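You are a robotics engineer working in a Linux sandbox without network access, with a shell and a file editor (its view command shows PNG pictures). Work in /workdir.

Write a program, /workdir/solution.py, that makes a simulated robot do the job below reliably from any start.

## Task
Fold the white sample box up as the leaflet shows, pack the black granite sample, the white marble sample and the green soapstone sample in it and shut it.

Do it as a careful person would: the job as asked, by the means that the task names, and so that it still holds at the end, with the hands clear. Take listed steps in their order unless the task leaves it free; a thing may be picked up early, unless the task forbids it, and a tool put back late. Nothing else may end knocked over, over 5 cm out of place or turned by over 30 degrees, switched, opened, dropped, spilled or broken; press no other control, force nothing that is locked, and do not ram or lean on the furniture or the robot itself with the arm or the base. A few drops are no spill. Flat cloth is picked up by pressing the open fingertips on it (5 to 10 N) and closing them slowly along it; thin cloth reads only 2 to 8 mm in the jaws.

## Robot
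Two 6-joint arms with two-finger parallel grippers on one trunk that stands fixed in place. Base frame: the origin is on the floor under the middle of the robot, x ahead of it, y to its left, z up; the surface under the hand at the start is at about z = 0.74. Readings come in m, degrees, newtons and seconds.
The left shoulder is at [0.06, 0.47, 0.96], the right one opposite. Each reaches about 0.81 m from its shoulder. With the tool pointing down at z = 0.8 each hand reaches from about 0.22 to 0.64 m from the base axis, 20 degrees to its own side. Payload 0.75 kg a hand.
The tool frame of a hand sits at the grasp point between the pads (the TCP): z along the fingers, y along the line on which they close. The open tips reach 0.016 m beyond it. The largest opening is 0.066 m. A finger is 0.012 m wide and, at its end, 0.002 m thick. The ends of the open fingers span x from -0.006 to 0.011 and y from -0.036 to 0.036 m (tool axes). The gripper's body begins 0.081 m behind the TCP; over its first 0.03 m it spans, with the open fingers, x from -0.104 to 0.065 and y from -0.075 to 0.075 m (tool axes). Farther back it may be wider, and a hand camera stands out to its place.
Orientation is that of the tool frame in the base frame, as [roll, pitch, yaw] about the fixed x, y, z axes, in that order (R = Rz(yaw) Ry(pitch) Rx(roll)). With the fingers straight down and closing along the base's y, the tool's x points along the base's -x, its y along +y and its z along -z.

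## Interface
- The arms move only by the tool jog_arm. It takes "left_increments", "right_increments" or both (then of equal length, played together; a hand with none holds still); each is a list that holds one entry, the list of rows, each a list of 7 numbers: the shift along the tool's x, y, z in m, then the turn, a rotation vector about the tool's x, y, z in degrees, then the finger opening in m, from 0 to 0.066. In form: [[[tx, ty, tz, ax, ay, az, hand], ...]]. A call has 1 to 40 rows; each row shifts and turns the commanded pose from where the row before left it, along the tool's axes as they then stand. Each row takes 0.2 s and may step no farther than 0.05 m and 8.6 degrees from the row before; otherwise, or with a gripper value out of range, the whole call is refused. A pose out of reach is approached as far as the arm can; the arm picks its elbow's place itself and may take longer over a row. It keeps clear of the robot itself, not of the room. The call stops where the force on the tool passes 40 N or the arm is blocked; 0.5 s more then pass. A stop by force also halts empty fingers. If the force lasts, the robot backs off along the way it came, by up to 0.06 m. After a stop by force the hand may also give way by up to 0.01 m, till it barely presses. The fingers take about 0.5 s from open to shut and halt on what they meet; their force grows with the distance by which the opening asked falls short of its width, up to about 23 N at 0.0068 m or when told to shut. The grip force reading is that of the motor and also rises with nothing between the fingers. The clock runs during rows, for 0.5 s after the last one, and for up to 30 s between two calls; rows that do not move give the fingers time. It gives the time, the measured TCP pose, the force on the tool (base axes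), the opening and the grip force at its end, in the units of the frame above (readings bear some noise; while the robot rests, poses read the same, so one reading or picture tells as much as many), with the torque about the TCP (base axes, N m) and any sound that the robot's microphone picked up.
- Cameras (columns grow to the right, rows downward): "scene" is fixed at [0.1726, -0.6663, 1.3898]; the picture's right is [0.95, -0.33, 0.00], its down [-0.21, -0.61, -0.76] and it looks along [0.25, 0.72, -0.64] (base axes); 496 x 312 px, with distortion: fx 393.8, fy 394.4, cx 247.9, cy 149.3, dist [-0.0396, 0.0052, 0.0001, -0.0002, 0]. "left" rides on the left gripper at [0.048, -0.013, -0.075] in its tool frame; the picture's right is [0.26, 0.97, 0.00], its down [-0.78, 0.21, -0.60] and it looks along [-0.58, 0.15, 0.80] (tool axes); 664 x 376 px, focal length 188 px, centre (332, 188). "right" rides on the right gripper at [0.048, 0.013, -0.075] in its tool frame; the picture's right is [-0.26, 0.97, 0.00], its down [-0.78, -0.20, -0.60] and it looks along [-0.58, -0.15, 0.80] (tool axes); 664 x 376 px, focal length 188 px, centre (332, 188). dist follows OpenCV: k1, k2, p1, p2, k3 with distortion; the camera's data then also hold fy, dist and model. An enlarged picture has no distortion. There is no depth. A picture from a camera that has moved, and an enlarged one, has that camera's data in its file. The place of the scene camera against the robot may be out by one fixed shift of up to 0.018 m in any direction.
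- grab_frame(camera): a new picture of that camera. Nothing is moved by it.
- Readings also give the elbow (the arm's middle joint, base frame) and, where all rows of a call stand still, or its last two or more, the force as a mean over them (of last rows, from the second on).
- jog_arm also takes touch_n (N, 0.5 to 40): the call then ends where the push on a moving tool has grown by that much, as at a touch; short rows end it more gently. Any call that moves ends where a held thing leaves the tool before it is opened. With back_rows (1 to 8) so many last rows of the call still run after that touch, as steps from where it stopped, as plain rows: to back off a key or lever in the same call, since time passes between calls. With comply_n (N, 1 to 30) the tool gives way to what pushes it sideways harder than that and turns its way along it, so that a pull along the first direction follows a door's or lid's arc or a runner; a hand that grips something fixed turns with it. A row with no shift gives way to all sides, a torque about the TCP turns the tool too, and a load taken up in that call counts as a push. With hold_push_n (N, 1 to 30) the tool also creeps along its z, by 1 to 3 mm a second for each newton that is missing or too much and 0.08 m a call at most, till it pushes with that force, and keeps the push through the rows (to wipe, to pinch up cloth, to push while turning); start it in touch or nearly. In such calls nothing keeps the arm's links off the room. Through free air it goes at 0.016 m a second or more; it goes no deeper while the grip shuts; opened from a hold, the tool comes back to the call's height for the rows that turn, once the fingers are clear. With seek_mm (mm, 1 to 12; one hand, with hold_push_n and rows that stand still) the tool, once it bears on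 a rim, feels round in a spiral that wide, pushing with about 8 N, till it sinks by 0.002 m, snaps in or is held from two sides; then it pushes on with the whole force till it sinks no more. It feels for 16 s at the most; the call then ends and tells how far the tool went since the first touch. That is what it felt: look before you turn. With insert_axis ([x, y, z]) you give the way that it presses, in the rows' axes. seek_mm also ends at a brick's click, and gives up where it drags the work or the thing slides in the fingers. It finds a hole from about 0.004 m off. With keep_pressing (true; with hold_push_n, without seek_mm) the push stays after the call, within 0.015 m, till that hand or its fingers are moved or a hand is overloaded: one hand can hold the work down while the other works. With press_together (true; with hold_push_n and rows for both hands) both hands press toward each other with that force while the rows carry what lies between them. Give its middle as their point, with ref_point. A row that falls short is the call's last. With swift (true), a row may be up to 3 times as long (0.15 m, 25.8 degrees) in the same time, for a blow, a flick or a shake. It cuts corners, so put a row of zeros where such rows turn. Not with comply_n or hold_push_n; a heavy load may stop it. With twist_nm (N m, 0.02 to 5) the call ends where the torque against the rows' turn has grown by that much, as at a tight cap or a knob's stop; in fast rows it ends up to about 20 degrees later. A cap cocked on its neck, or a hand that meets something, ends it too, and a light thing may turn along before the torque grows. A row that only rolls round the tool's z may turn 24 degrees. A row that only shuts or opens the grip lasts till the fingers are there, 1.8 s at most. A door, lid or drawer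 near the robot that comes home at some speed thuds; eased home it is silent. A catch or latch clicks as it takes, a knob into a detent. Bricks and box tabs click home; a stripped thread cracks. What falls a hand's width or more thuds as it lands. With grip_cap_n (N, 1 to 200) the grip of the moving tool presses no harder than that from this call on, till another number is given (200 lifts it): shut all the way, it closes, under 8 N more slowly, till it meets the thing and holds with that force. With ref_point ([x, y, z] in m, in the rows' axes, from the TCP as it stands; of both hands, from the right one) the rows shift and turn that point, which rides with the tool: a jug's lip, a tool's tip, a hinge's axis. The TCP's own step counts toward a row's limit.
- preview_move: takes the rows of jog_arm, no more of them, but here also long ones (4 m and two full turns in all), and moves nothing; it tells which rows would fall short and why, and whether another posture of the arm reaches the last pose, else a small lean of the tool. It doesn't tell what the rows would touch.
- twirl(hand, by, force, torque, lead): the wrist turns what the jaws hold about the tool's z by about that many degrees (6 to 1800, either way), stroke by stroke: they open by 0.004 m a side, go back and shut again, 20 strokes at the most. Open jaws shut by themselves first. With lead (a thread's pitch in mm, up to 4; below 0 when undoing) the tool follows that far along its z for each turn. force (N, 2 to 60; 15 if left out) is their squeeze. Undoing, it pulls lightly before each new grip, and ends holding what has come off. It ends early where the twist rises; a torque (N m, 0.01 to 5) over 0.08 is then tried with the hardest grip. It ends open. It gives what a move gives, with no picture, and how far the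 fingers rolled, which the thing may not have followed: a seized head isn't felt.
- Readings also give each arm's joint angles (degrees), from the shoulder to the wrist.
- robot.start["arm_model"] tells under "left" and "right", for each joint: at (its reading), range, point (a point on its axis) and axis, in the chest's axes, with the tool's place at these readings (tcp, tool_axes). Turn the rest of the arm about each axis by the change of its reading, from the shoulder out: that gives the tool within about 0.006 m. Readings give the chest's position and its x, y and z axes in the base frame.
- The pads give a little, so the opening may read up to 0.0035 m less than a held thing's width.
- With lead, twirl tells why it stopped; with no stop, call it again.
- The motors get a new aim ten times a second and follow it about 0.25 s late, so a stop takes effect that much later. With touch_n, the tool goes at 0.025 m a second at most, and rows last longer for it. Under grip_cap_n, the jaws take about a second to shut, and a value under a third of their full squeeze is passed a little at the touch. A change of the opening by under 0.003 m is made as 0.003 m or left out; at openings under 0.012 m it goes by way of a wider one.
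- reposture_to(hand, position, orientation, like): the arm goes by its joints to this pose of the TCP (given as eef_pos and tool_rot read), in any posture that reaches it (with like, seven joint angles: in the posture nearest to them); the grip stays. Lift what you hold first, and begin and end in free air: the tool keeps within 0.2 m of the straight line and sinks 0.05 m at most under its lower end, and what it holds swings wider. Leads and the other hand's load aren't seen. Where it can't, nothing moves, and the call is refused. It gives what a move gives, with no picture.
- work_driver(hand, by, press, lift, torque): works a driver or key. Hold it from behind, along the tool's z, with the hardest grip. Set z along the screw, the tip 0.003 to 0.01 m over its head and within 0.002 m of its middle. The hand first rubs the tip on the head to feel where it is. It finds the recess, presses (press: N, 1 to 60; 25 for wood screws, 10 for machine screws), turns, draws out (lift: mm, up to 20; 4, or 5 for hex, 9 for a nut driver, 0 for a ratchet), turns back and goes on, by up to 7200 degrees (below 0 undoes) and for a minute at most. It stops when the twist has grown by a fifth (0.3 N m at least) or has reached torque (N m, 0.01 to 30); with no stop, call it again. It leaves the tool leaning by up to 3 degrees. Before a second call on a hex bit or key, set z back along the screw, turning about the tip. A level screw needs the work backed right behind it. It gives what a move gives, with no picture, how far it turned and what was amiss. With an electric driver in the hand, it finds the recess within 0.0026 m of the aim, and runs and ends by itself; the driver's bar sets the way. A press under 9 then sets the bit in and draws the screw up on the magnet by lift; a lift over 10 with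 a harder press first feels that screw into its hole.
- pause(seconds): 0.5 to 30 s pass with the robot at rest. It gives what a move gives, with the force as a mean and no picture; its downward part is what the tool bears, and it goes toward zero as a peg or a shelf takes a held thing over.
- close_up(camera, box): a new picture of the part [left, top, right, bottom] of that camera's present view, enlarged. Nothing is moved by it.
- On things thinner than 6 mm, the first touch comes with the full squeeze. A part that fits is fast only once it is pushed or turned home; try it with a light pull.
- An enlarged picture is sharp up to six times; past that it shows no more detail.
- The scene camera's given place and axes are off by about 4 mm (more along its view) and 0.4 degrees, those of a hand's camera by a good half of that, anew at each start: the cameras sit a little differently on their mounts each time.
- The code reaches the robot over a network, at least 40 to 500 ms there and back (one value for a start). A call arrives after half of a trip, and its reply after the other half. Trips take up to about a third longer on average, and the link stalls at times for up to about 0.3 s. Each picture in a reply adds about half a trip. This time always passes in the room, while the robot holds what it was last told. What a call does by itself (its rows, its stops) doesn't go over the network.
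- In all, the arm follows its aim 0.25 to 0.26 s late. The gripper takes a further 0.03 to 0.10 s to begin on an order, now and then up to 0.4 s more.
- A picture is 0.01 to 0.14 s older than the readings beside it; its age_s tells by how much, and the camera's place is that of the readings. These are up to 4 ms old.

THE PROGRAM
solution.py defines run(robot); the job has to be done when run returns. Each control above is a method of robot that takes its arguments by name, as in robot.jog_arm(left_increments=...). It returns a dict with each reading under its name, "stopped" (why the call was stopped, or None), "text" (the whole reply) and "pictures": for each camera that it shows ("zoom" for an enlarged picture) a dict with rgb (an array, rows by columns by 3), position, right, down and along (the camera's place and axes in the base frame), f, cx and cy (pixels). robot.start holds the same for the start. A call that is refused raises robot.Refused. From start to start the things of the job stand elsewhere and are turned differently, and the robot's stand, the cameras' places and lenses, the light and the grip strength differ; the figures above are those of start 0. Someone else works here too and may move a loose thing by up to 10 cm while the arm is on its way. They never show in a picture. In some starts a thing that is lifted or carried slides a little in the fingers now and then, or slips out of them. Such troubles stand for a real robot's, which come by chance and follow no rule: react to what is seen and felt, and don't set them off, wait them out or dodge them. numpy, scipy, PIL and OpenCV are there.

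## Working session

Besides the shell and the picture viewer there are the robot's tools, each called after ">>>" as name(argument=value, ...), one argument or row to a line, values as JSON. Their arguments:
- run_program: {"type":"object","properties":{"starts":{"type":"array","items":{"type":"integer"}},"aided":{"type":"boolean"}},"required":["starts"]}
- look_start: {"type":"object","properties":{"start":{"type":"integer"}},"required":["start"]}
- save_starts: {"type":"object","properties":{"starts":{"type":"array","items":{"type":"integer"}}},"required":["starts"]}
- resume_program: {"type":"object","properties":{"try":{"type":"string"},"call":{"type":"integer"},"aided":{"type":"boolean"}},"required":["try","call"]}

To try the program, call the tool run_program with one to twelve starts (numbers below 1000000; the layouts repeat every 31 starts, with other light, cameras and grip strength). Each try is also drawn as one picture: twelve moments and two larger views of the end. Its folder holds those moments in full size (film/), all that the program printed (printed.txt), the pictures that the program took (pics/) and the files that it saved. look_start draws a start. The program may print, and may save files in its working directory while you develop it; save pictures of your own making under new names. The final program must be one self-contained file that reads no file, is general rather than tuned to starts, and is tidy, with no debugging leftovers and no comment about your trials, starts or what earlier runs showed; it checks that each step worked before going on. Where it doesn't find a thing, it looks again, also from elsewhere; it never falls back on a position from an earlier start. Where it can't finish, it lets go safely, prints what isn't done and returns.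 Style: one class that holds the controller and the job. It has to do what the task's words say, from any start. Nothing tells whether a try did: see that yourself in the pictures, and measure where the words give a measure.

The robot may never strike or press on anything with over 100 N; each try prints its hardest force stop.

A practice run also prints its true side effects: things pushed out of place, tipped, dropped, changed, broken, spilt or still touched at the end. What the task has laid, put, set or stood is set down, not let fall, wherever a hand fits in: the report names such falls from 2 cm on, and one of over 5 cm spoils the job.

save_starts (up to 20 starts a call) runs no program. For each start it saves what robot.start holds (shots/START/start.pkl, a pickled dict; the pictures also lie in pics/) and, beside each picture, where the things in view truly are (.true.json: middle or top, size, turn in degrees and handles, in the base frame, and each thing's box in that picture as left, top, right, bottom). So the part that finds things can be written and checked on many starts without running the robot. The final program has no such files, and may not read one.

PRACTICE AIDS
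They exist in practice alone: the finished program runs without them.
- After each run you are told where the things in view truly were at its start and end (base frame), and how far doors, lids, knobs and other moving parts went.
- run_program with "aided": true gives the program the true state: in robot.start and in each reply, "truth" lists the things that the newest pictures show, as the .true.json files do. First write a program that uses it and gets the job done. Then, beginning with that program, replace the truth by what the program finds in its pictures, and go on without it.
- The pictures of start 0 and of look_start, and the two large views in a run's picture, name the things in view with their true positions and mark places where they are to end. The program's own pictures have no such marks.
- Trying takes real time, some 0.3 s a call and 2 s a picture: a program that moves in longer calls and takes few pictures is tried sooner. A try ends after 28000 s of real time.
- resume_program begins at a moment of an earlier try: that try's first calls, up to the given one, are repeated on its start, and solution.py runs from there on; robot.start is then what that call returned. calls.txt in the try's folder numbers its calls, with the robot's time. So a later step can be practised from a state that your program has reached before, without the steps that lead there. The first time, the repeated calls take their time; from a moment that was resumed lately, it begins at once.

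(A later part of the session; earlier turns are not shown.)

```bash
cd /workdir && ls && wc -l src/*.py tools/*.py
```

```text
__pycache__
pics
runs
shots
solution.py
src
start0
tools
view
   162 src/00_head.py
   178 src/10_arm.py
   267 src/20_see.py
   164 src/30_plan.py
   491 src/40_fold.py
   128 src/50_pack.py
    19 tools/a1.py
    39 tools/a2.py
    39 tools/a3.py
    10 tools/b.py
   156 tools/dev.py
    27 tools/e1.py
    26 tools/e2.py
    30 tools/e3.py
    27 tools/fake.py
    36 tools/kin.py
    21 tools/lay.py
    15 tools/mont.py
    78 tools/old_pinch.py
    28 tools/r1.py
    29 tools/r2.py
    28 tools/r3.py
    80 tools/vis.py
    39 tools/x1.py
    51 tools/x2.py
    26 tools/x3.py
    34 tools/x4.py
    25 tools/x5.py
    48 tools/x6.py
    49 tools/x7.py
    63 tools/x8.py
  2413 total
```

```bash
cd /workdir && cat src/00_head.py src/10_arm.py
```

```text
"""Folds a roll-end mailer box from its flat blank, packs three stone samples in it and shuts it."""

import itertools

import cv2
import numpy as np
from scipy.ndimage import uniform_filter
from scipy.spatial import ConvexHull
from scipy.spatial.transform import Rotation

MM = 0.001
DEG = np.pi / 180
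TABLE = 0.74
CARD = 3 * MM
STONE = np.array([75, 50, 18]) * MM
HANDS = ("left", "right")
OTHER = {"left": "right", "right": "left"}
EX, EY, EZ = np.eye(3)
DOWN = np.diag([-1.0, 1.0, -1.0])

# The arms: links, joint stiffness (N m / rad) and the half width of each joint's friction band.
MIRROR = {"left": -1.0, "right": 1.0}
UPPER_ARM, UPPER_ARM_BEND, FOREARM, WRIST_TO_TCP = 0.30585, 11.23 * DEG, 0.3, 0.1998
JOINTS = [0, 1, 3, 4, 5, 6]
STIFFNESS = np.array([72.0, 280.0, 230.0, 52.0, 52.0, 22.0])
FRICTION_BAND = np.array([0.3, 0.7, 0.45, 0.2, 0.15, 0.3]) * DEG
OPEN = 0.066
TIP = np.array([4.5, 0.0, 16.0]) * MM
MOUNT = {"left": ([47.7, -12.65, -75.0], [-31.16, -24.0, 72.44]),
         "right": ([47.7, 12.65, -75.0], [-25.68, -33.39, 100.79])}

# The shape of a hand in its tool frame, in mm: blocks by their corners, and a finger by its
# half width and its thickness at several distances from its end. The robot's own body is a slab.
HAND_BLOCKS = (((-20, -75, -106), (30, 75, -76)), ((30, -34, -95), (65, 34, -69)),
               ((-106, -22, -145), (-20, 22, -97)), ((-32, -36, -220), (36, 36, -100)))
FINGER = ((0, 5, 2), (20, 12, 10), (40, 19, 19), (58, 28, 25), (74, 30, 25))
BODY_FRONT, BODY_TOP = 0.185, 0.87

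# The blank in mm, lying flat: x along the box, y toward the lid. R is the side at +x, L the side at -x.
# Each panel: parent, a point of its crease, the crease's axis, its outline and which edges of that are not cut.
PANELS = {
    "base": (None, (0, 0), (1, 0), [(-111.5, -71.5), (111.5, -71.5), (111.5, 71.5), (-111.5, 71.5)], (0, 1, 2, 3)),
    "front": ("base", (0, -71.5), (-1, 0),
              [(-111.5, -71.5), (111.5, -71.5), (113, -76), (113, -116.5), (-113, -116.5), (-113, -76)], (0, 3)),
    "top": ("front", (0, -116.5), (-1, 0),
            [(-108.6, -116.5), (108.6, -116.5), (108.6, -123.4), (-108.6, -123.4)], (0, 2)),
    "inner": ("top", (0, -123.4), (-1, 0),
              [(-108.6, -123.4), (108.6, -123.4), (106, -166.5), (79, -166.5), (77, -169.5), (46, -169.5),
               (44, -166.5), (-44, -166.5), (-46, -169.5), (-77, -169.5), (-79, -166.5), (-106, -166.5)], (0,)),
    "back": ("base", (0, 71.5), (1, 0), [(-111.5, 71.5), (111.5, 71.5), (111.5, 116.6), (-111.5, 116.6)], (0, 2)),
    "lid": ("back", (0, 116.6), (1, 0),
            [(-107.3, 116.6), (107.3, 116.6), (107.3, 249.8), (-107.3, 249.8)], (0, 1, 2, 3)),
    "flap": ("lid", (0, 249.8), (1, 0), [(-102.3, 249.8), (102.3, 249.8), (90.8, 286.3), (-90.8, 286.3)], (0,)),
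}
for _end, _s in (("R", 1), ("L", -1)):
    for _name, _parent, _pivot, _axis, _outline, _uncut in (
            ("side", "base", (111.5, 0), (0, -_s),
             [(111.5, 68.2), (111.5, -68.2), (156.6, -68.2), (156.6, 68.2)], (0, 1, 3)),
            ("front ear", "side" + _end, (135, -68.2), (-1, 0),
             [(114.9, -68.2), (154.8, -68.2), (154.8, -105.5), (144.8, -126), (114.9, -126)], (0,)),
            ("back ear", "side" + _end, (135, 68.2), (1, 0),
             [(114.9, 68.2), (154.8, 68.2), (154.8, 100.5), (145, 119.5), (114.9, 119.5)], (0,)),
            ("wing", "lid", (107.3, 183), (0, -_s),
             [(107.3, 242.7), (107.3, 122.5), (114.5, 124), (120.3, 128), (127, 135), (135, 147), (143.7, 163),
              (143.7, 228)], (0,))):
        PANELS[_name + _end] = (_parent, (_s * _pivot[0], _pivot[1]), _axis,
                                [(_s * x, y) for x, y in _outline], _uncut)
NAMES = list(PANELS)
WIDTH = {name: width * MM for name, width in (("sideR", 45.1), ("sideL", 45.1), ("front", 45.0), ("inner", 43.1),
                                              ("wingR", 36.4), ("wingL", 36.4), ("flap", 36.5))}
ALONG = {"sideR": (0, 25, -25, 50, -50), "sideL": (0, 25, -25, 50, -50), "inner": (0, 22, -22, 92, -92),
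         "wingR": (12, 32, -8), "wingL": (-12, -32, 8), "flap": (0, 35, -35, 70, -70)}
PINCH_PUSH, PINCH_BIAS, PINCH_GRIP = 23.0, 6.0, 15.0
OVERBEND = {"side": 172, "wing": 145, "flap": 140}
HOOK_DEPTH, HOOK_PUSH = 11 * MM, 5.0
SLOT = (43.5, 80.0, -67.7, -62.7)

# Strokes: the force that holds the card down, the roll and opening of a hooking hand, and a clearance that is ample.
HOLD_DOWN, HOOK_ROLL, HOOK_GAP, AMPLE = 22.0, -6.0, 0.045, 8 * MM
TUCK_ROLL = 4.0
DRAG_LEAD = np.array([15 * MM, 15 * MM, 6 * DEG])
BERTHS, CARRY = (-62, 0, 62), 58 * MM

# Where the estimated quantities lie in the state vector.
ARM_AT = {"left": 0, "right": 15}     # six joint offsets, camera shift, camera turn, shift of the stand
SCENE_AT, SHAKE_AT, BOX_AT, FOLD_AT = 30, 36, 42, 45
STATE_SIZE = FOLD_AT + len(NAMES)


class Trouble(Exception):
    """A step cannot be done as things stand."""


def turn(vector):
    """The rotation matrix of a rotation vector."""
    return cv2.Rodrigues(np.array(vector, float))[0]


def turn_vector(matrix):
    return Rotation.from_matrix(matrix).as_rotvec()


def frame(axes=np.eye(3), origin=(0, 0, 0)):
    pose = np.eye(4)
    pose[:3, :3], pose[:3, 3] = axes, origin
    return pose


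def raised(poses, height):
    poses = np.array(poses)
    poses[..., 2, 3] += height
    return poses


def carry(pose, points):
    """Points given in a frame, in that frame's parent."""
    return np.asarray(points) @ pose[:3, :3].T + pose[:3, 3]


def unit(vector):
    return np.asarray(vector, float) / (np.linalg.norm(vector, axis=-1, keepdims=True) + 1e-12)


def between(a, b, share):
    """The pose a share of the way from a to b."""
    return frame(a[:3, :3] @ turn(share * turn_vector(a[:3, :3].T @ b[:3, :3])),
                 a[:3, 3] + share * (b[:3, 3] - a[:3, 3]))


def sample(image, pixels):
    return cv2.remap(image, pixels[..., 0].astype("f4"), pixels[..., 1].astype("f4"), cv2.INTER_LINEAR,
                     borderMode=cv2.BORDER_REPLICATE)


class Job:
    """The controller of both arms, the estimate of the box, and the steps of the job."""

    def __init__(self, robot):
        self.robot = robot
        start = robot.start
        self.shoulder = {h: np.array(start["arm_model"][h]["point"][1]) + start["chest position"] for h in HANDS}
        self.limits = np.array(start["arm_model"]["left"]["range"])[JOINTS] * DEG
        self.state = np.zeros(STATE_SIZE)
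        arm = [1.5 * DEG] * 6 + [3 * MM] * 3 + [0.3 * DEG] * 3 + [1 * MM] * 3
        self.cov = np.diag(np.square(2 * arm + [10 * MM] * 3 + [0.4 * DEG] * 3 + [0] * (STATE_SIZE - SHAKE_AT)))
        self.joints, self.reply = {}, None
        self.note(start)
        self.command = {h: self.read_pose(start, h) for h in HANDS}
        self.gap = {h: OPEN for h in HANDS}
        self.heading = {h: np.zeros(6) for h in HANDS}
        self.goal = {h: self.joints[h].copy() for h in HANDS}
        self.load = {h: np.zeros(6) for h in HANDS}
        self.band = {h: np.c_[np.zeros(6), FRICTION_BAND] for h in HANDS}
        self.band_cov = {h: np.array([np.diag([(0.4 * DEG) ** 2, (0.4 * w) ** 2]) for w in FRICTION_BAND])
                         for h in HANDS}
        self.seen_at = {h: self.joints[h].copy() for h in HANDS}
        self.edges, self.skin = self.model_edges(), self.model_skin()
        corners = self.hand_corners(OPEN)
        corners = corners[corners[:, 2] < -0.02]
        self.hull = corners[ConvexHull(corners).vertices]
        self.leaflet, self.stones, self.holding = None, {}, None

    # ---------------------------------------------------------------- the arms

    def chain(self, hand, q):
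        """The tool's pose at these joint angles, with a point on each joint's axis and the axis."""
        s = MIRROR[hand]
        waist = turn(EZ * s * q[0])
        fore = waist @ turn(EY * (q[1] + q[2] - np.pi / 2))
        rolled = fore @ turn(EX * s * q[3])
        last = rolled @ turn(EY * q[4]) @ turn(EX * s * q[5])
        shoulder = self.shoulder[hand]
        elbow = shoulder + UPPER_ARM * (waist @ turn(EY * (q[1] + UPPER_ARM_BEND)))[:, 2]
        wrist = elbow + FOREARM * fore[:, 0]
        pose = frame(np.c_[-last[:, 2], last[:, 1], last[:, 0]], wrist + WRIST_TO_TCP * last[:, 0])
        return (pose, np.array([shoulder, shoulder, elbow, wrist, wrist, wrist]),
                np.array([s * EZ, waist[:, 1], waist[:, 1], s * fore[:, 0], rolled[:, 1], s * last[:, 0]]))

    def solve(self, hand, poses):
        """The joint angles of one or many tool poses, and by how much they keep inside the joints' ranges."""
        s = MIRROR[hand]
        wrist = poses[..., :3, 3] - WRIST_TO_TCP * poses[..., :3, 2] - self.shoulder[hand]
        azimuth = np.arctan2(wrist[..., 1], wrist[..., 0])
        out, up = np.hypot(wrist[..., 0], wrist[..., 1]), wrist[..., 2]
        span = np.hypot(out, up)
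        rise = np.arctan2(up, out)
        at_shoulder = np.arccos(np.clip((span ** 2 + UPPER_ARM ** 2 - FOREARM ** 2) / (2 * span * UPPER_ARM), -1, 1))
        at_wrist = np.arccos(np.clip((span ** 2 + FOREARM ** 2 - UPPER_ARM ** 2) / (2 * span * FOREARM), -1, 1))
        lean, dip = np.pi / 2 - rise - at_shoulder - UPPER_ARM_BEND, at_wrist - rise
        ca, sa, cd, sd = np.cos(azimuth), np.sin(azimuth), np.cos(dip), np.sin(dip)
        fore = np.stack([np.stack([ca * cd, sa * cd, -sd], -1), np.stack([-sa, ca, 0 * ca], -1),
                         np.stack([ca * sd, sa * sd, cd], -1)], -2)
        m = fore @ poses[..., :3, :3]
        q = np.stack([s * azimuth, lean, dip - lean + np.pi / 2, s * np.arctan2(m[..., 1, 2], -m[..., 2, 2]),
                      np.arccos(np.clip(m[..., 0, 2], -1, 1)), s * np.arctan2(m[..., 0, 1], -m[..., 0, 0])], -1)
        room = np.minimum(q - self.limits[:, 0], self.limits[:, 1] - q).min(-1)
        return q, np.minimum(room, np.minimum(at_shoulder + at_wrist - 12 * DEG, q[..., 4] - 12 * DEG))

    @staticmethod
    def read_pose(reply, hand):
        return frame(Rotation.from_euler("xyz", reply[hand + "_tool_rot"], degrees=True).as_matrix(),
                     reply[hand + "_eef_pos"])

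    def note(self, reply):
        self.reply = reply
        for hand in HANDS:
            self.joints[hand] = self.solve(hand, self.read_pose(reply, hand))[0]

    def true_chain(self, hand, q=None):
        """As chain, for the joint readings q, corrected by what the pictures have shown."""
        own = self.state[ARM_AT[hand]:]
        pose, points, axes = self.chain(hand, (self.joints[hand] if q is None else q) + own[:6])
        pose[:3, 3] += own[12:15]
        return pose, points + own[12:15], axes

    def tool(self, hand):
        return self.true_chain(hand)[0]

    def readings_for(self, hand, poses):
        """The joint readings at which the tool truly has these poses, and the room left in the joints."""
        own = self.state[ARM_AT[hand]:]
        shifted = np.array(poses)
        shifted[..., :3, 3] -= own[12:15]
        q, room = self.solve(hand, shifted)
        return q - own[:6], room

    def force(self, hand):
        return np.array(self.reply[hand + "_wrist_force"])

    def opening(self, hand):
        return self.reply[hand + "_finger_gap"]

    def waypoints(self, hand, poses, step, push=None, gap=None, at=TIP):
        """Joint goals, joint loads and openings, one per row, along true poses; the last rows are short.

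        push (a force) and gap are given once, or once for each pose.
        """
        pushes = np.broadcast_to(np.zeros(3) if push is None else push, (len(poses), 3))
        gaps = np.broadcast_to(self.gap[hand] if gap is None else gap, len(poses))
        here, path, along = self.true_chain(hand, self.goal[hand])[0], [], []
        for k, pose in enumerate(poses):
            swing = np.linalg.norm(turn_vector(here[:3, :3].T @ pose[:3, :3]))
            length = max(np.linalg.norm(pose[:3, 3] - here[:3, 3]), swing * min(0.22, step / (2.5 * DEG)))
            count = int(np.ceil(max(length / step, swing / (6.5 * DEG), 1e-3)))
            shares = list(np.arange(1, count + 1) / count)
            if k == len(poses) - 1 and length / count > 6 * MM:
                shares[-1:] = [1 - 0.4 / count, 1 - 0.1 / count, 1]
            path += [between(here, pose, share) for share in shares]
            along += [k - 1 + share for share in shares]
            here = pose
        q, room = self.readings_for(hand, np.array(path))
        if room.min() < 0 or np.abs(np.diff(np.vstack([self.goal[hand], q]), axis=0)).max() > 60 * DEG:
            raise Trouble(f"the {hand} hand cannot reach along its way")
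        keys, points = np.arange(len(poses)), []
        for angles, place in zip(q, along):
            pose, centres, axes = self.chain(hand, angles)
            force = [np.interp(place, keys, column) for column in pushes.T]
            points.append((angles, np.cross(axes, carry(pose, at) - centres) @ force / STIFFNESS,
                           np.interp(place, keys, gaps), np.array(force)))
        return points

    def rows_for(self, hand, points):
        """Rows that lead each joint by its friction band and load, so that it arrives at its goal."""
        rows, last = [], np.where(self.load[hand] == 0, self.joints[hand], self.goal[hand])
        for q, load, gap, *_ in points:
            moved = np.abs(q - last) > 0.04 * DEG
            self.heading[hand] = np.where(moved, np.sign(q - last), self.heading[hand])
            last = np.where(moved, q, last)
            lead = self.band[hand][:, 0] + self.heading[hand] * self.band[hand][:, 1]
            wanted = np.clip(q + lead + load, self.limits[:, 0] + DEG, self.limits[:, 1] - DEG)
            pose, before = self.chain(hand, wanted)[0], self.command[hand]
            count = int(np.ceil(max(np.linalg.norm(pose[:3, 3] - before[:3, 3]) / 0.048, 1e-3,
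                                    np.linalg.norm(turn_vector(before[:3, :3].T @ pose[:3, :3])) / (8.4 * DEG))))
            for k in range(count):
                after = between(before, pose, (k + 1) / count)
                step = np.linalg.inv(self.command[hand]) @ after
                rows.append([*map(float, step[:3, 3]), *map(float, turn_vector(step[:3, :3]) / DEG), float(gap)])
                self.command[hand] = after
            self.goal[hand], self.load[hand], self.gap[hand] = q, load, gap
        return rows

    def play(self, rows, **options):
        """Sends rows for one or both hands. Tells whether all were played; if not, starts afresh from the readings."""
        length = max(len(r) for r in rows.values())
        rows = {h: r + [[0.0] * 6 + r[-1][6:]] * (length - len(r)) for h, r in rows.items()}
        for first in range(0, length, 40):
            reply = self.robot.jog_arm(**{h + "_increments": [r[first:first + 40]] for h, r in rows.items()},
                                       **options)
            self.note(reply)
            if reply["stopped"] or "out of reach" in reply["text"]:
                for hand in HANDS:
                    self.command[hand], self.goal[hand] = self.read_pose(reply, hand), self.joints[hand].copy()
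                    self.load[hand] = np.zeros(6)
                return False
        return True

    def learn_friction(self, hand, before):
        """After a move through free air: how far each moving joint came to rest behind its command."""
        trail = self.solve(hand, self.command[hand])[0] - self.joints[hand]
        travel = self.joints[hand] - before
        for j in range(6):
            cov = self.band_cov[hand][j]
            cov[0, 0] += (0.004 * np.linalg.norm(travel[1:5])) ** 2 + (0.03 * DEG) ** 2
            if travel[j] * self.heading[hand][j] > 0.15 * DEG:
                row = np.array([1.0, self.heading[hand][j]])
                gain = cov @ row / (row @ cov @ row + (0.15 * DEG) ** 2)
                self.band[hand][j] += gain * np.clip(trail[j] - row @ self.band[hand][j], -DEG, DEG)
                self.band[hand][j, 1] = max(self.band[hand][j, 1], 0.0)
                cov -= np.outer(gain, row @ cov)

    def move(self, hand, poses, step=0.03, gap=None, push=None, free=False, at=TIP, **options):
        """Takes the tool along true poses. push is a force for the tips to exert; free says that nothing is touched."""
        return self.move_both({hand: poses}, step, {hand: gap}, {hand: push}, free, at, **options)

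    def move_both(self, paths, step=0.03, gaps=None, pushes=None, free=False, at=TIP, **options):
        before = dict(self.joints)
        points = {h: self.waypoints(h, np.reshape(p, (-1, 4, 4)), step, (pushes or {}).get(h), (gaps or {}).get(h), at)
                  for h, p in paths.items()}
        rows = {hand: self.rows_for(hand, points[hand]) for hand in paths}
        done = self.play(rows, **options)
        if done and free:
            for hand in paths:
                self.learn_friction(hand, before[hand])
        return done

    def miss(self, hand, pose):
        """From where the tips would be in this pose to where they are."""
        return carry(self.tool(hand), TIP) - carry(pose, TIP)

    def settle(self, hand, pose, within=1 * MM):
        """Brings the tips exactly to a pose in free air."""
        for _ in range(3):
            if np.linalg.norm(self.miss(hand, pose)) < within:
                break
            self.move(hand, pose, 0.006, free=True)

    def set_gap(self, hand, gap, **options):
        self.gap[hand] = gap
        return self.play({hand: [[0.0] * 6 + [float(gap)]]}, **options)
```

```bash
cd /workdir && cat src/20_see.py src/30_plan.py
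```

```text
    # ---------------------------------------------------------------- the model of the box

    @staticmethod
    def model_edges(spacing=4 * MM):
        """Points on the blank's cut edges: panel number, place, outward direction, and whether wood lies beyond."""
        found = []

        def add(name, a, b, outward, wide):
            count = max(1, int(np.linalg.norm(b - a) / spacing))
            for share in (np.arange(count) + 0.5) / count:
                found.append((NAMES.index(name), *(a + share * (b - a)), 0, *outward, 0, wide))

        for name, (_, _, _, outline, uncut) in PANELS.items():
            corners = np.array(outline) * MM
            following = np.roll(corners, -1, 0)
            sense = np.sign(np.sum(corners[:, 0] * following[:, 1] - corners[:, 1] * following[:, 0]))
            for k, (a, b) in enumerate(zip(corners, following)):
                if k not in uncut:
                    along = unit(b - a)
                    slit = name in ("front", "back") or ("ear" in name and k == 4)
                    add(name, a, b, sense * np.array([along[1], -along[0]]), not slit)
        for s in (1, -1):
            for y, outward in ((SLOT[2], 1), (SLOT[3], -1)):
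                add("base", np.array([s * SLOT[0], y]) * MM, np.array([s * SLOT[1], y]) * MM, (0, outward), False)
        found = np.array(found)
        return found[:, 0].astype(int), found[:, 1:4], found[:, 4:7], found[:, 7] > 0

    def box(self):
        """The frame of the box: the middle of its base, on the table."""
        x, y, yaw = self.state[BOX_AT:BOX_AT + 3]
        return frame(turn(EZ * yaw), (x, y, TABLE))

    def fold(self, name):
        return self.state[FOLD_AT + NAMES.index(name)] / DEG

    def panel_poses(self, folds=None):
        """For each panel, the pose that takes the flat blank's coordinates to the room. folds overrides angles."""
        poses = {}
        for name, (parent, pivot, axis, _, _) in PANELS.items():
            if parent is None:
                poses[name] = self.box()
            else:
                angle = (folds or {}).get(name, self.fold(name))
                axes, pivot = turn(np.r_[axis, 0] * angle * DEG), np.r_[np.array(pivot) * MM, CARD / 2]
                poses[name] = poses[parent] @ frame(axes, pivot - axes @ pivot)
        return poses

    def doubt(self, index, spread, value=None):
        """Forgets what is known of one estimated quantity."""
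        self.cov[index], self.cov[:, index] = 0, 0
        self.cov[index, index] = spread ** 2
        if value is not None:
            self.state[index] = value

    def doubt_box(self, shift, yaw):
        for k, spread in enumerate((shift, shift, yaw)):
            self.cov[BOX_AT + k, BOX_AT + k] += spread ** 2

    def expect(self, name, angle, spread):
        self.doubt(FOLD_AT + NAMES.index(name), spread * DEG, angle * DEG)

    # ---------------------------------------------------------------- the cameras

    def take(self, camera):
        """A picture, with the channels that the searches use."""
        return self.prepare(camera, self.robot.grab_frame(camera=camera)["pictures"][camera])

    def prepare(self, camera, picture):
        rgb = cv2.GaussianBlur(picture["rgb"].astype("f4"), (0, 0), 0.7)
        bright = np.percentile(rgb.max(2), 90)
        dark = cv2.morphologyEx((rgb.max(2) < 0.3 * bright).astype("u1"), cv2.MORPH_OPEN, np.ones((7, 7), "u1"))
        view = dict(picture, camera=camera, smooth=rgb, blue=rgb[..., 2] / bright, grey=rgb.mean(2) / bright,
                    warmth=(rgb[..., 0] - rgb[..., 2]) / (rgb[..., 0] + rgb[..., 2] + 10),
                    masked=cv2.dilate(dark, np.ones((7, 7), "u1")))
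        if camera in HANDS:
            view["joints"], view["gap"] = self.joints[camera].copy(), self.opening(camera)
        return view

    def mount(self, hand):
        own = self.state[ARM_AT[hand]:]
        shift, axes = MOUNT[hand]
        return frame(turn(np.array(axes) * DEG) @ turn(own[9:12]), np.array(shift) * MM + own[6:9])

    def camera(self, view):
        """The camera's pose, and its twist (velocity at the origin, rate of turn) for each estimated quantity."""
        twists = np.zeros((STATE_SIZE, 6))

        def spin(index, axes, point):
            twists[index:index + len(axes)] = np.c_[np.cross(point, axes), axes]

        if view["camera"] == "scene":
            own = self.state[SCENE_AT:]
            axes = Rotation.from_matrix(np.c_[view["right"], view["down"], view["along"]]).as_matrix()
            pose = frame(turn(own[3:6]) @ axes, view["position"] + own[:3])
            twists[SCENE_AT:SCENE_AT + 3, :3] = np.eye(3)
            spin(SCENE_AT + 3, np.eye(3), pose[:3, 3])
            return pose, twists
        hand, shake = view["camera"], self.state[SHAKE_AT:SHAKE_AT + 6]
        at = ARM_AT[hand]
        tool, points, axes = self.true_chain(hand, view["joints"])
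        tool = frame(turn(shake[3:]) @ tool[:3, :3], tool[:3, 3] + shake[:3])
        pose = tool @ self.mount(hand)
        spin(at, axes, points)
        twists[at + 6:at + 9, :3] = tool[:3, :3].T
        spin(at + 9, pose[:3, :3].T, pose[:3, 3])
        twists[at + 12:at + 15, :3] = twists[SHAKE_AT:SHAKE_AT + 3, :3] = np.eye(3)
        spin(SHAKE_AT + 3, np.eye(3), tool[:3, 3])
        return pose, twists

    @staticmethod
    def project(view, pose, points):
        """Pixels and depths of points."""
        local = (np.asarray(points) - pose[:3, 3]) @ pose[:3, :3]
        flat = local[..., :2] / np.maximum(local[..., 2:], 1e-3)
        if view.get("dist") is not None:
            square = np.minimum(np.sum(flat ** 2, -1, keepdims=True), 2.0)
            flat = flat * (1 + view["dist"][0] * square + view["dist"][1] * square ** 2)
        return flat * (view["f"], view.get("fy", view["f"])) + (view["cx"] - 0.5, view["cy"] - 0.5), local[..., 2]

    def across(self, view, pose, points, along, outward):
        """Pixels of edge points, the edge's outward normal in the picture, and how a shift in the room moves it."""
        pixels, depth = self.project(view, pose, points)
        slope = np.stack([self.project(view, pose, points + 1e-4 * e)[0] - pixels for e in np.eye(3)], -1) / 1e-4
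        tangent = unit(np.einsum("nij,nj->ni", slope, along))
        normal = np.c_[tangent[:, 1], -tangent[:, 0]]
        normal *= np.sign(np.einsum("ni,nij,nj->n", normal, slope, outward))[:, None]
        size = np.array(view["grey"].shape[::-1])
        inside = (depth > 0.02) & (pixels > 3).all(1) & (pixels < size - 4).all(1)
        return pixels, normal, np.einsum("ni,nij->nj", normal, slope), inside

    def hidden(self, eye, points, poses):
        """Which points lie behind a panel, as seen from the eye."""
        behind = np.zeros(len(points), bool)
        for name, pose in poses.items():
            back = np.linalg.inv(pose)
            start, ends = carry(back, eye) - EZ * CARD / 2, carry(back, points) - EZ * CARD / 2
            crossing = (start[2] * ends[:, 2] < 0) & (np.abs(ends[:, 2]) > 0.6 * CARD)
            hit = start[:2] + (ends[crossing, :2] - start[:2]) * (start[2] / (start[2] - ends[crossing, 2:]))
            behind[crossing] |= self.outside_by(name, hit) < 2 * MM
        return behind

    @staticmethod
    def outside_by(name, points):
        """How far points in a panel's plane lie outside its convex outline; below zero inside."""
        corners = cv2.convexHull(np.array(PANELS[name][3], "f4"))[:, 0] * MM
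        along = unit(np.roll(corners, -1, 0) - corners)
        normals = np.c_[along[:, 1], -along[:, 0]]
        return (points @ normals.T - np.sum(corners * normals, 1)).max(-1)

    def box_points(self, view, folds=None, visible_only=True):
        """The cut edges on the faces that the camera sees: pixels, normals, derivatives by the state, and which show."""
        owner, flat, outward, _ = self.edges
        pose, twists = self.camera(view)
        poses = self.panel_poses(folds)
        stack = np.array([poses[name] for name in NAMES])
        axes, origin = stack[owner, :3, :3], stack[owner, :3, 3]
        points = np.einsum("nij,nj->ni", axes, flat + EZ * CARD / 2) + origin
        facing = np.sum(unit(pose[:3, 3] - points) * axes[:, :, 2], 1)
        points += axes[:, :, 2] * np.sign(facing)[:, None] * CARD / 2
        outward = np.einsum("nij,nj->ni", axes, outward)
        pixels, normal, slope, shows = self.across(view, pose, points, np.cross(outward, axes[:, :, 2]), outward)
        shows &= np.abs(facing) > 0.12
        if visible_only:
            shows[shows] = ~self.hidden(pose[:3, 3], points[shows], poses)
        wrench = np.c_[slope, np.cross(points, slope)]
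        jacobian = -wrench @ twists.T
        jacobian[:, BOX_AT:BOX_AT + 2] = slope[:, :2]
        jacobian[:, BOX_AT + 2] = wrench @ np.r_[np.cross(poses["base"][:3, 3], EZ), EZ]
        moves = np.eye(len(NAMES), dtype=bool)
        for k, name in enumerate(NAMES[1:], 1):
            parent, pivot, axis = PANELS[name][:3]
            moves[k] |= moves[NAMES.index(parent)]
            axis, pivot = poses[name][:3, :3] @ np.r_[axis, 0], carry(poses[name], np.r_[np.array(pivot) * MM, CARD / 2])
            jacobian[:, FOLD_AT + k] = wrench @ np.r_[np.cross(pivot, axis), axis]
        jacobian[:, FOLD_AT:] *= moves[owner]
        return pixels, normal, jacobian, shows

    def finger_points(self, view):
        """As box_points, for the outline of the two open fingertips in their own hand's picture."""
        hand = view["camera"]
        points, along, outward = [], [], []
        for s in (1, -1):
            near, far = np.array([9.0, s * 500 * view["gap"], 16]), np.array([-0.6, s * 500 * view["gap"], 16])
            for a, b, out in ((near, far, EZ), (far, far + (-8.8, s * 2.4, -25), -EX),
                              (near + (0, s * 2.5, 0), near + (5.3, s * 12.6, -25), EX + s * EY)):
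                for share in np.linspace(0.2, 0.8, 6):
                    points.append((a + share * (b - a)) * MM)
                    along.append(unit(b - a))
                    outward.append(out)
        points, pose = np.array(points), self.mount(hand)
        pixels, normal, slope, shows = self.across(view, pose, points, np.array(along), np.array(outward, float))
        jacobian = np.zeros((len(points), STATE_SIZE))
        at = ARM_AT[hand]
        jacobian[:, at + 6:at + 9] = -slope
        jacobian[:, at + 9:at + 12] = -np.cross(points - pose[:3, 3], slope) @ pose[:3, :3]
        return pixels, normal, jacobian, shows

    @staticmethod
    def strongest_step(image, mask, pixels, normal, reach, width, least):
        """Along each normal, where the image falls most steeply within reach: offsets, and which are clear."""
        pitch = 1.0 if reach.max() > 8 else 0.5
        offsets = np.arange(-np.ceil(reach.max()) - 3, np.ceil(reach.max()) + 3.01, pitch)
        grid = pixels[:, None] + normal[:, None] * offsets[None, :, None]
        drop = sample(image, grid - normal[:, None] * width / 2) - sample(image, grid + normal[:, None] * width / 2)
        if mask is not None:
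            drop *= sample(mask, grid) == 0
        peak = np.zeros_like(drop)
        peak[:, 1:-1] = drop[:, 1:-1] * ((drop[:, 1:-1] >= drop[:, :-2]) & (drop[:, 1:-1] >= drop[:, 2:]))
        peak *= np.abs(offsets) <= reach[:, None]
        best = np.clip((peak * np.exp(-0.5 * (offsets / reach[:, None]) ** 2)).argmax(1), 1, len(offsets) - 2)
        a, b, c = (drop[np.arange(len(best)), best + k] for k in (-1, 0, 1))
        clear = (peak[np.arange(len(best)), best] > least) & (a > 0) & (c > 0)
        return offsets[best] + pitch * np.clip(0.5 * (a - c) / (a - 2 * b + c - 1e-9), -1, 1), clear

    def adjust(self, view, model, measure, limits):
        """Fits the estimate to the edges of a picture, from coarse to fine. Returns which show and which fit."""
        prior, cov = self.state.copy(), self.cov
        fitting = shows = None
        gain = np.zeros_like(cov)
        for limit in limits:
            pixels, normal, jacobian, shows = model(view)
            reach = np.clip(2.5 + 3 * np.sqrt(np.sum(jacobian @ cov * jacobian, 1)), 0, limit)
            fitting = np.zeros(len(shows), bool)
            if not shows.any():
                break
            used = np.flatnonzero(shows)
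            offset, clear = measure(view, used, pixels[used], normal[used], reach[used])
            used, offset = used[clear], offset[clear]
            jacobian, scale = jacobian[used], np.maximum(reach[used] / 4, 0.7)
            target = offset + jacobian @ (self.state - prior)
            error = offset / 2
            for _ in range(5):
                weight = 1 / (1 + (error / scale) ** 2) / np.maximum(scale, 1.0) ** 2
                information = jacobian.T @ (jacobian * weight[:, None])
                gain = np.linalg.solve(np.eye(STATE_SIZE) + cov @ information, cov)
                change = gain @ (jacobian.T @ (weight * target))
                error = target - jacobian @ change
            self.state = prior + change
            fitting[used] = np.abs(error) < 1.2
        if fitting.any():
            self.cov = (gain + gain.T) / 2
        return shows, fitting

    def measure_card(self, view, used, pixels, normal, reach):
        fine = self.strongest_step(view["blue"], view["masked"], pixels, normal, np.minimum(reach, 8), 1.0, 0.035)
        if reach.max() <= 8:
            return fine
        offset, clear = self.strongest_step(-view["warmth"], view["masked"], pixels, normal, reach, 4.0, 0.08)
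        return np.where(reach > 8, offset, fine[0]), np.where(reach > 8, clear & self.edges[3][used], fine[1])

    def measure_fingers(self, view, _, pixels, normal, reach):
        return self.strongest_step(-view["grey"], None, pixels, normal, reach, 1.0, 0.08)

    def observe(self, view):
        """Corrects the arm, the box and its folds by one picture. Returns which edge points show and which fit."""
        hand = view["camera"]
        for k in range(6):
            self.doubt(SHAKE_AT + k, 0.4 * MM if k < 3 else 0.12 * DEG, 0.0)
        if hand in HANDS:
            travel = np.linalg.norm((view["joints"] - self.seen_at[hand]) * (1, 1, 1, 1, 1, 0.3))
            joints = np.arange(6) + ARM_AT[hand]
            self.cov[joints, joints] += (0.1 * DEG) ** 2 * min(travel, 1.5)
            self.seen_at[hand] = view["joints"]
        shows, fitting = self.adjust(view, self.box_points, self.measure_card, (40, 28, 18, 12, 8, 5, 3, 3))
        shows &= sample(view["masked"], self.box_points(view, visible_only=False)[0][None])[0] == 0
        return shows, fitting

    # ---------------------------------------------------------------- room for the hands

    @staticmethod
    def hand_corners(gap):
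        """Points on the outline of a hand, in its tool frame."""
        blocks = [corner for block in HAND_BLOCKS for corner in itertools.product(
            *(np.linspace(low, high, 2 + (high - low) // 60) for low, high in zip(*block)))]
        fingers = [(4.5 + sx * width, sy * (gap / 2 / MM + y), 16 - back) for back, width, thick in FINGER
                   for sx in (1, -1) for sy in (1, -1) for y in (0, thick)]
        return np.array(blocks + fingers) * MM

    @staticmethod
    def hand_distance(points, gap, spare=0.0):
        """How far points given in the tool frame lie outside the hand; the last stretch of the fingers is spared."""
        x, y, z = (points[..., k] / np.float32(MM) for k in range(3))
        back, aside = 16 - z, np.abs(y) - gap / 2 / MM
        distance = np.maximum.reduce([spare / MM - back, back - 92, -aside, aside - 25, (aside - 2 - 0.42 * back) * 0.92,
                                      np.abs(x - 4.5) - 30, (np.abs(x - 4.5) - 5 - 0.36 * back) * 0.94])
        for low, high in HAND_BLOCKS:
            np.minimum(distance, np.maximum.reduce([low[0] - x, x - high[0], low[1] - y, y - high[1],
                                                    low[2] - z, z - high[2]]), out=distance)
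        return distance * MM

    def arm_points(self, hand, pose=None, gap=None):
        """Points on a hand and its forearm, as it stands or in a pose."""
        q = self.joints[hand] if pose is None else self.readings_for(hand, pose)[0]
        pose, points, _ = self.true_chain(hand, q)
        corners = self.hand_corners(self.gap[hand] if gap is None else gap)
        ring = np.vstack([np.eye(3), -np.eye(3)]) * 0.03
        forearm = [points[3] + share * (points[2] - points[3]) + ring for share in (0, 0.15, 0.3, 0.5, 0.75)]
        return np.vstack([carry(pose, corners)] + forearm)

    def card_points(self, folds=None, without=()):
        """Points on the stones and on the panels that stand off the table."""
        poses = self.panel_poses(folds)
        points = np.vstack([carry(poses[name], self.skin[name]) for name in NAMES if name not in without]
                           + [carry(pose, self.skin["stone"]) for name, pose in self.stones.items() if name not in without])
        return points[points[:, 2] > TABLE + 6 * MM]

    @staticmethod
    def model_skin():
        """For each panel, points in its middle plane: close together on its outline, sparse inside."""
        skin = {"stone": np.mgrid[-1:1:8j, -1:1:6j, 1:1:1j].reshape(3, -1).T * STONE / 2}
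        for name, (_, _, _, outline, _) in PANELS.items():
            corners = np.array(outline)
            rim = [np.linspace(a, b, int(np.linalg.norm(b - a) / 8) + 1, endpoint=False)
                   for a, b in zip(corners, np.roll(corners, -1, 0))]
            low, high = corners.min(0), corners.max(0)
            grid = np.mgrid[low[0] + 11:high[0] - 5:15, low[1] + 11:high[1] - 5:15].reshape(2, -1).T
            flat = np.vstack(rim + [grid[Job.outside_by(name, grid * MM) < 0]])
            skin[name] = np.c_[flat * MM, np.full(len(flat), CARD / 2)]
        return skin

    def leaflet_distance(self, points):
        if self.leaflet is None:
            return np.ones(points.shape[:-1])
        local = carry(np.linalg.inv(self.leaflet), points)
        return np.maximum.reduce([local[..., 2], np.abs(local[..., 0]) - 0.21, local[..., 1] - 0.3])

    def open_room(self, poses):
        """How far a hand in these poses keeps from the table, the robot's body and the leaflet, less the margins."""
        corners = self.hull @ np.swapaxes(poses[..., :3, :3], -1, -2) + poses[..., None, :3, 3]
        body = np.maximum(corners[..., 0] - BODY_FRONT, corners[..., 2] - BODY_TOP)
        return np.minimum.reduce([corners[..., 2] - TABLE - 8 * MM, body, self.leaflet_distance(corners) - 12 * MM]).min(-1)

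    def narrow(self, room, poses, gap, points, margin, spare=0.0):
        """Lowers the room of each pose to the hand's distance from some points, less a margin."""
        alive = np.flatnonzero(room > -10 * MM)
        if len(points) and len(alive):
            low, high = poses[alive, :3, 3].min(0) - 0.24, poses[alive, :3, 3].max(0) + 0.24
            points = points[((points > low) & (points < high)).all(1)].astype("f4")
            for part in np.array_split(alive, 1 + len(alive) * len(points) // 200000):
                local = (points - poses[part, None, :3, 3].astype("f4")) @ poses[part, :3, :3].astype("f4")
                room[part] = np.minimum(room[part], self.hand_distance(local, gap, spare).min(1, initial=1) - margin)

    def room(self, hand, poses, gap, near=(), far=(), spare=0.0, reach=True):
        """The clearance of a hand in each of many poses, less the margin that each kind of obstacle calls for.

        near are points of things that the hand works among, far are points of things to stay well clear of.
        """
        room = self.open_room(poses)
        if reach:
            room = np.minimum(room, 0.2 * (self.readings_for(hand, poses)[1] - 2 * DEG))
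        self.narrow(room, poses, gap, near, 2.5 * MM, spare)
        self.narrow(room, poses, gap, far, 15 * MM)
        return room

    @staticmethod
    def attitudes(most=60, pitch=10, rolls=12):
        """Tool orientations that lean up to so many degrees from straight down."""
        leans = [(a, b, 0) for a in range(-most, most + 1, pitch) for b in range(-most, most + 1, pitch)
                 if np.hypot(a, b) <= most + 1]
        spins = Rotation.from_rotvec(np.outer(np.arange(rolls) * 2 * np.pi / rolls, EZ)).as_matrix()
        axes = Rotation.from_rotvec(np.array(leans) * DEG).as_matrix()[:, None] @ spins @ np.diag([-1.0, 1, -1])
        return axes.reshape(-1, 3, 3)

    @staticmethod
    def poses_at(point, axes, local=TIP):
        """Tool poses with these axes that have the tool's point local at a point of the room."""
        origin = point - (axes @ local[..., None])[..., 0]
        poses = np.zeros(origin.shape[:-1] + (4, 4))
        poses[..., :3, :3], poses[..., :3, 3], poses[..., 3, 3] = axes, origin, 1
        return poses

    def spot(self, x, y, z):
        """A point of the box's frame, given in mm, in the room."""
        return carry(self.box(), np.array([x, y, z]) * MM)

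    def place(self, point, down, closing, local=TIP):
        """The tool's pose with its point local at a point of the box's frame (mm), along and closing as given there."""
        z = unit(down)
        y = unit(closing - z * (z @ closing))
        axes = np.c_[np.cross(y, z), y, z]
        return self.box() @ frame(axes, np.array(point) * MM - axes @ local)

    def others(self, hand):
        """Points on the other arm."""
        return self.arm_points(OTHER[hand])

    def joint_path(self, hand, poses, pace):
        """Joint readings, one per row, from where the arm is sent now through some poses, straight in the joints."""
        stops = np.vstack([self.goal[hand], self.readings_for(hand, np.array(poses))[0]])
        path = []
        for a, b in zip(stops, stops[1:]):
            shift = np.linalg.norm(self.chain(hand, a)[0][:3, 3] - self.chain(hand, b)[0][:3, 3])
            count = int(np.ceil(max(shift / pace, np.abs(b - a).max() / (7 * DEG), 1e-3)))
            path += [a + (b - a) * (k + 1) / count for k in range(count)]
        before = path[-2] if len(path) > 1 else stops[0]
        return path[:-1] + [before + share * (path[-1] - before) for share in (0.6, 0.9, 1.0)]

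    def travel(self, hand, pose, gap=None, near=None, pace=0.035):
        """Takes the hand through free air to a pose, on the shortest of several ways that keeps clear of things."""
        near = self.card_points() if near is None else near
        here, best = self.true_chain(hand, self.goal[hand])[0], None
        gap = self.gap[hand] if gap is None else gap

        def backed(start, rise, back):
            return frame(start[:3, :3], start[:3, 3] + rise * EZ - back * start[:3, 2])

        ways = [[]] + [[backed(here, *leave), backed(pose, *come)] for size in (0.03, 0.07, 0.12, 0.18)
                       for leave in ((size, 0), (0, size)) for come in ((size, 0), (0, size))]
        for way in ways:
            if self.readings_for(hand, np.array(way + [pose]))[1].min() < 0:
                continue
            path = self.joint_path(hand, way + [pose], 0.012)
            poses = np.array([self.true_chain(hand, q)[0] for q in path])
            tips = poses[:, :3, 3] + poses[:, :3, :3] @ TIP
            room = np.minimum(self.room(hand, poses, max(gap, self.gap[hand]), near, self.others(hand), reach=False),
                              tips[:, 2] - TABLE - CARD)
            from_ends = np.minimum(np.linalg.norm(tips - tips[0], axis=1), np.linalg.norm(tips - tips[-1], axis=1))
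            worst = (room - np.minimum(min(room[0], room[-1], 0) - 1 * MM + 0.3 * from_ends, 12 * MM)).min()
            if best is None or worst > best[0]:
                best = worst, way
            if worst >= 0:
                break
        if best is None:
            raise Trouble(f"the {hand} hand cannot reach where it is needed")
        before = self.joints[hand]
        points = [(q, np.zeros(6), gap) for q in self.joint_path(hand, best[1] + [pose], pace)]
        done = self.play({hand: self.rows_for(hand, points)})
        if done:
            self.learn_friction(hand, before)
        return done
```

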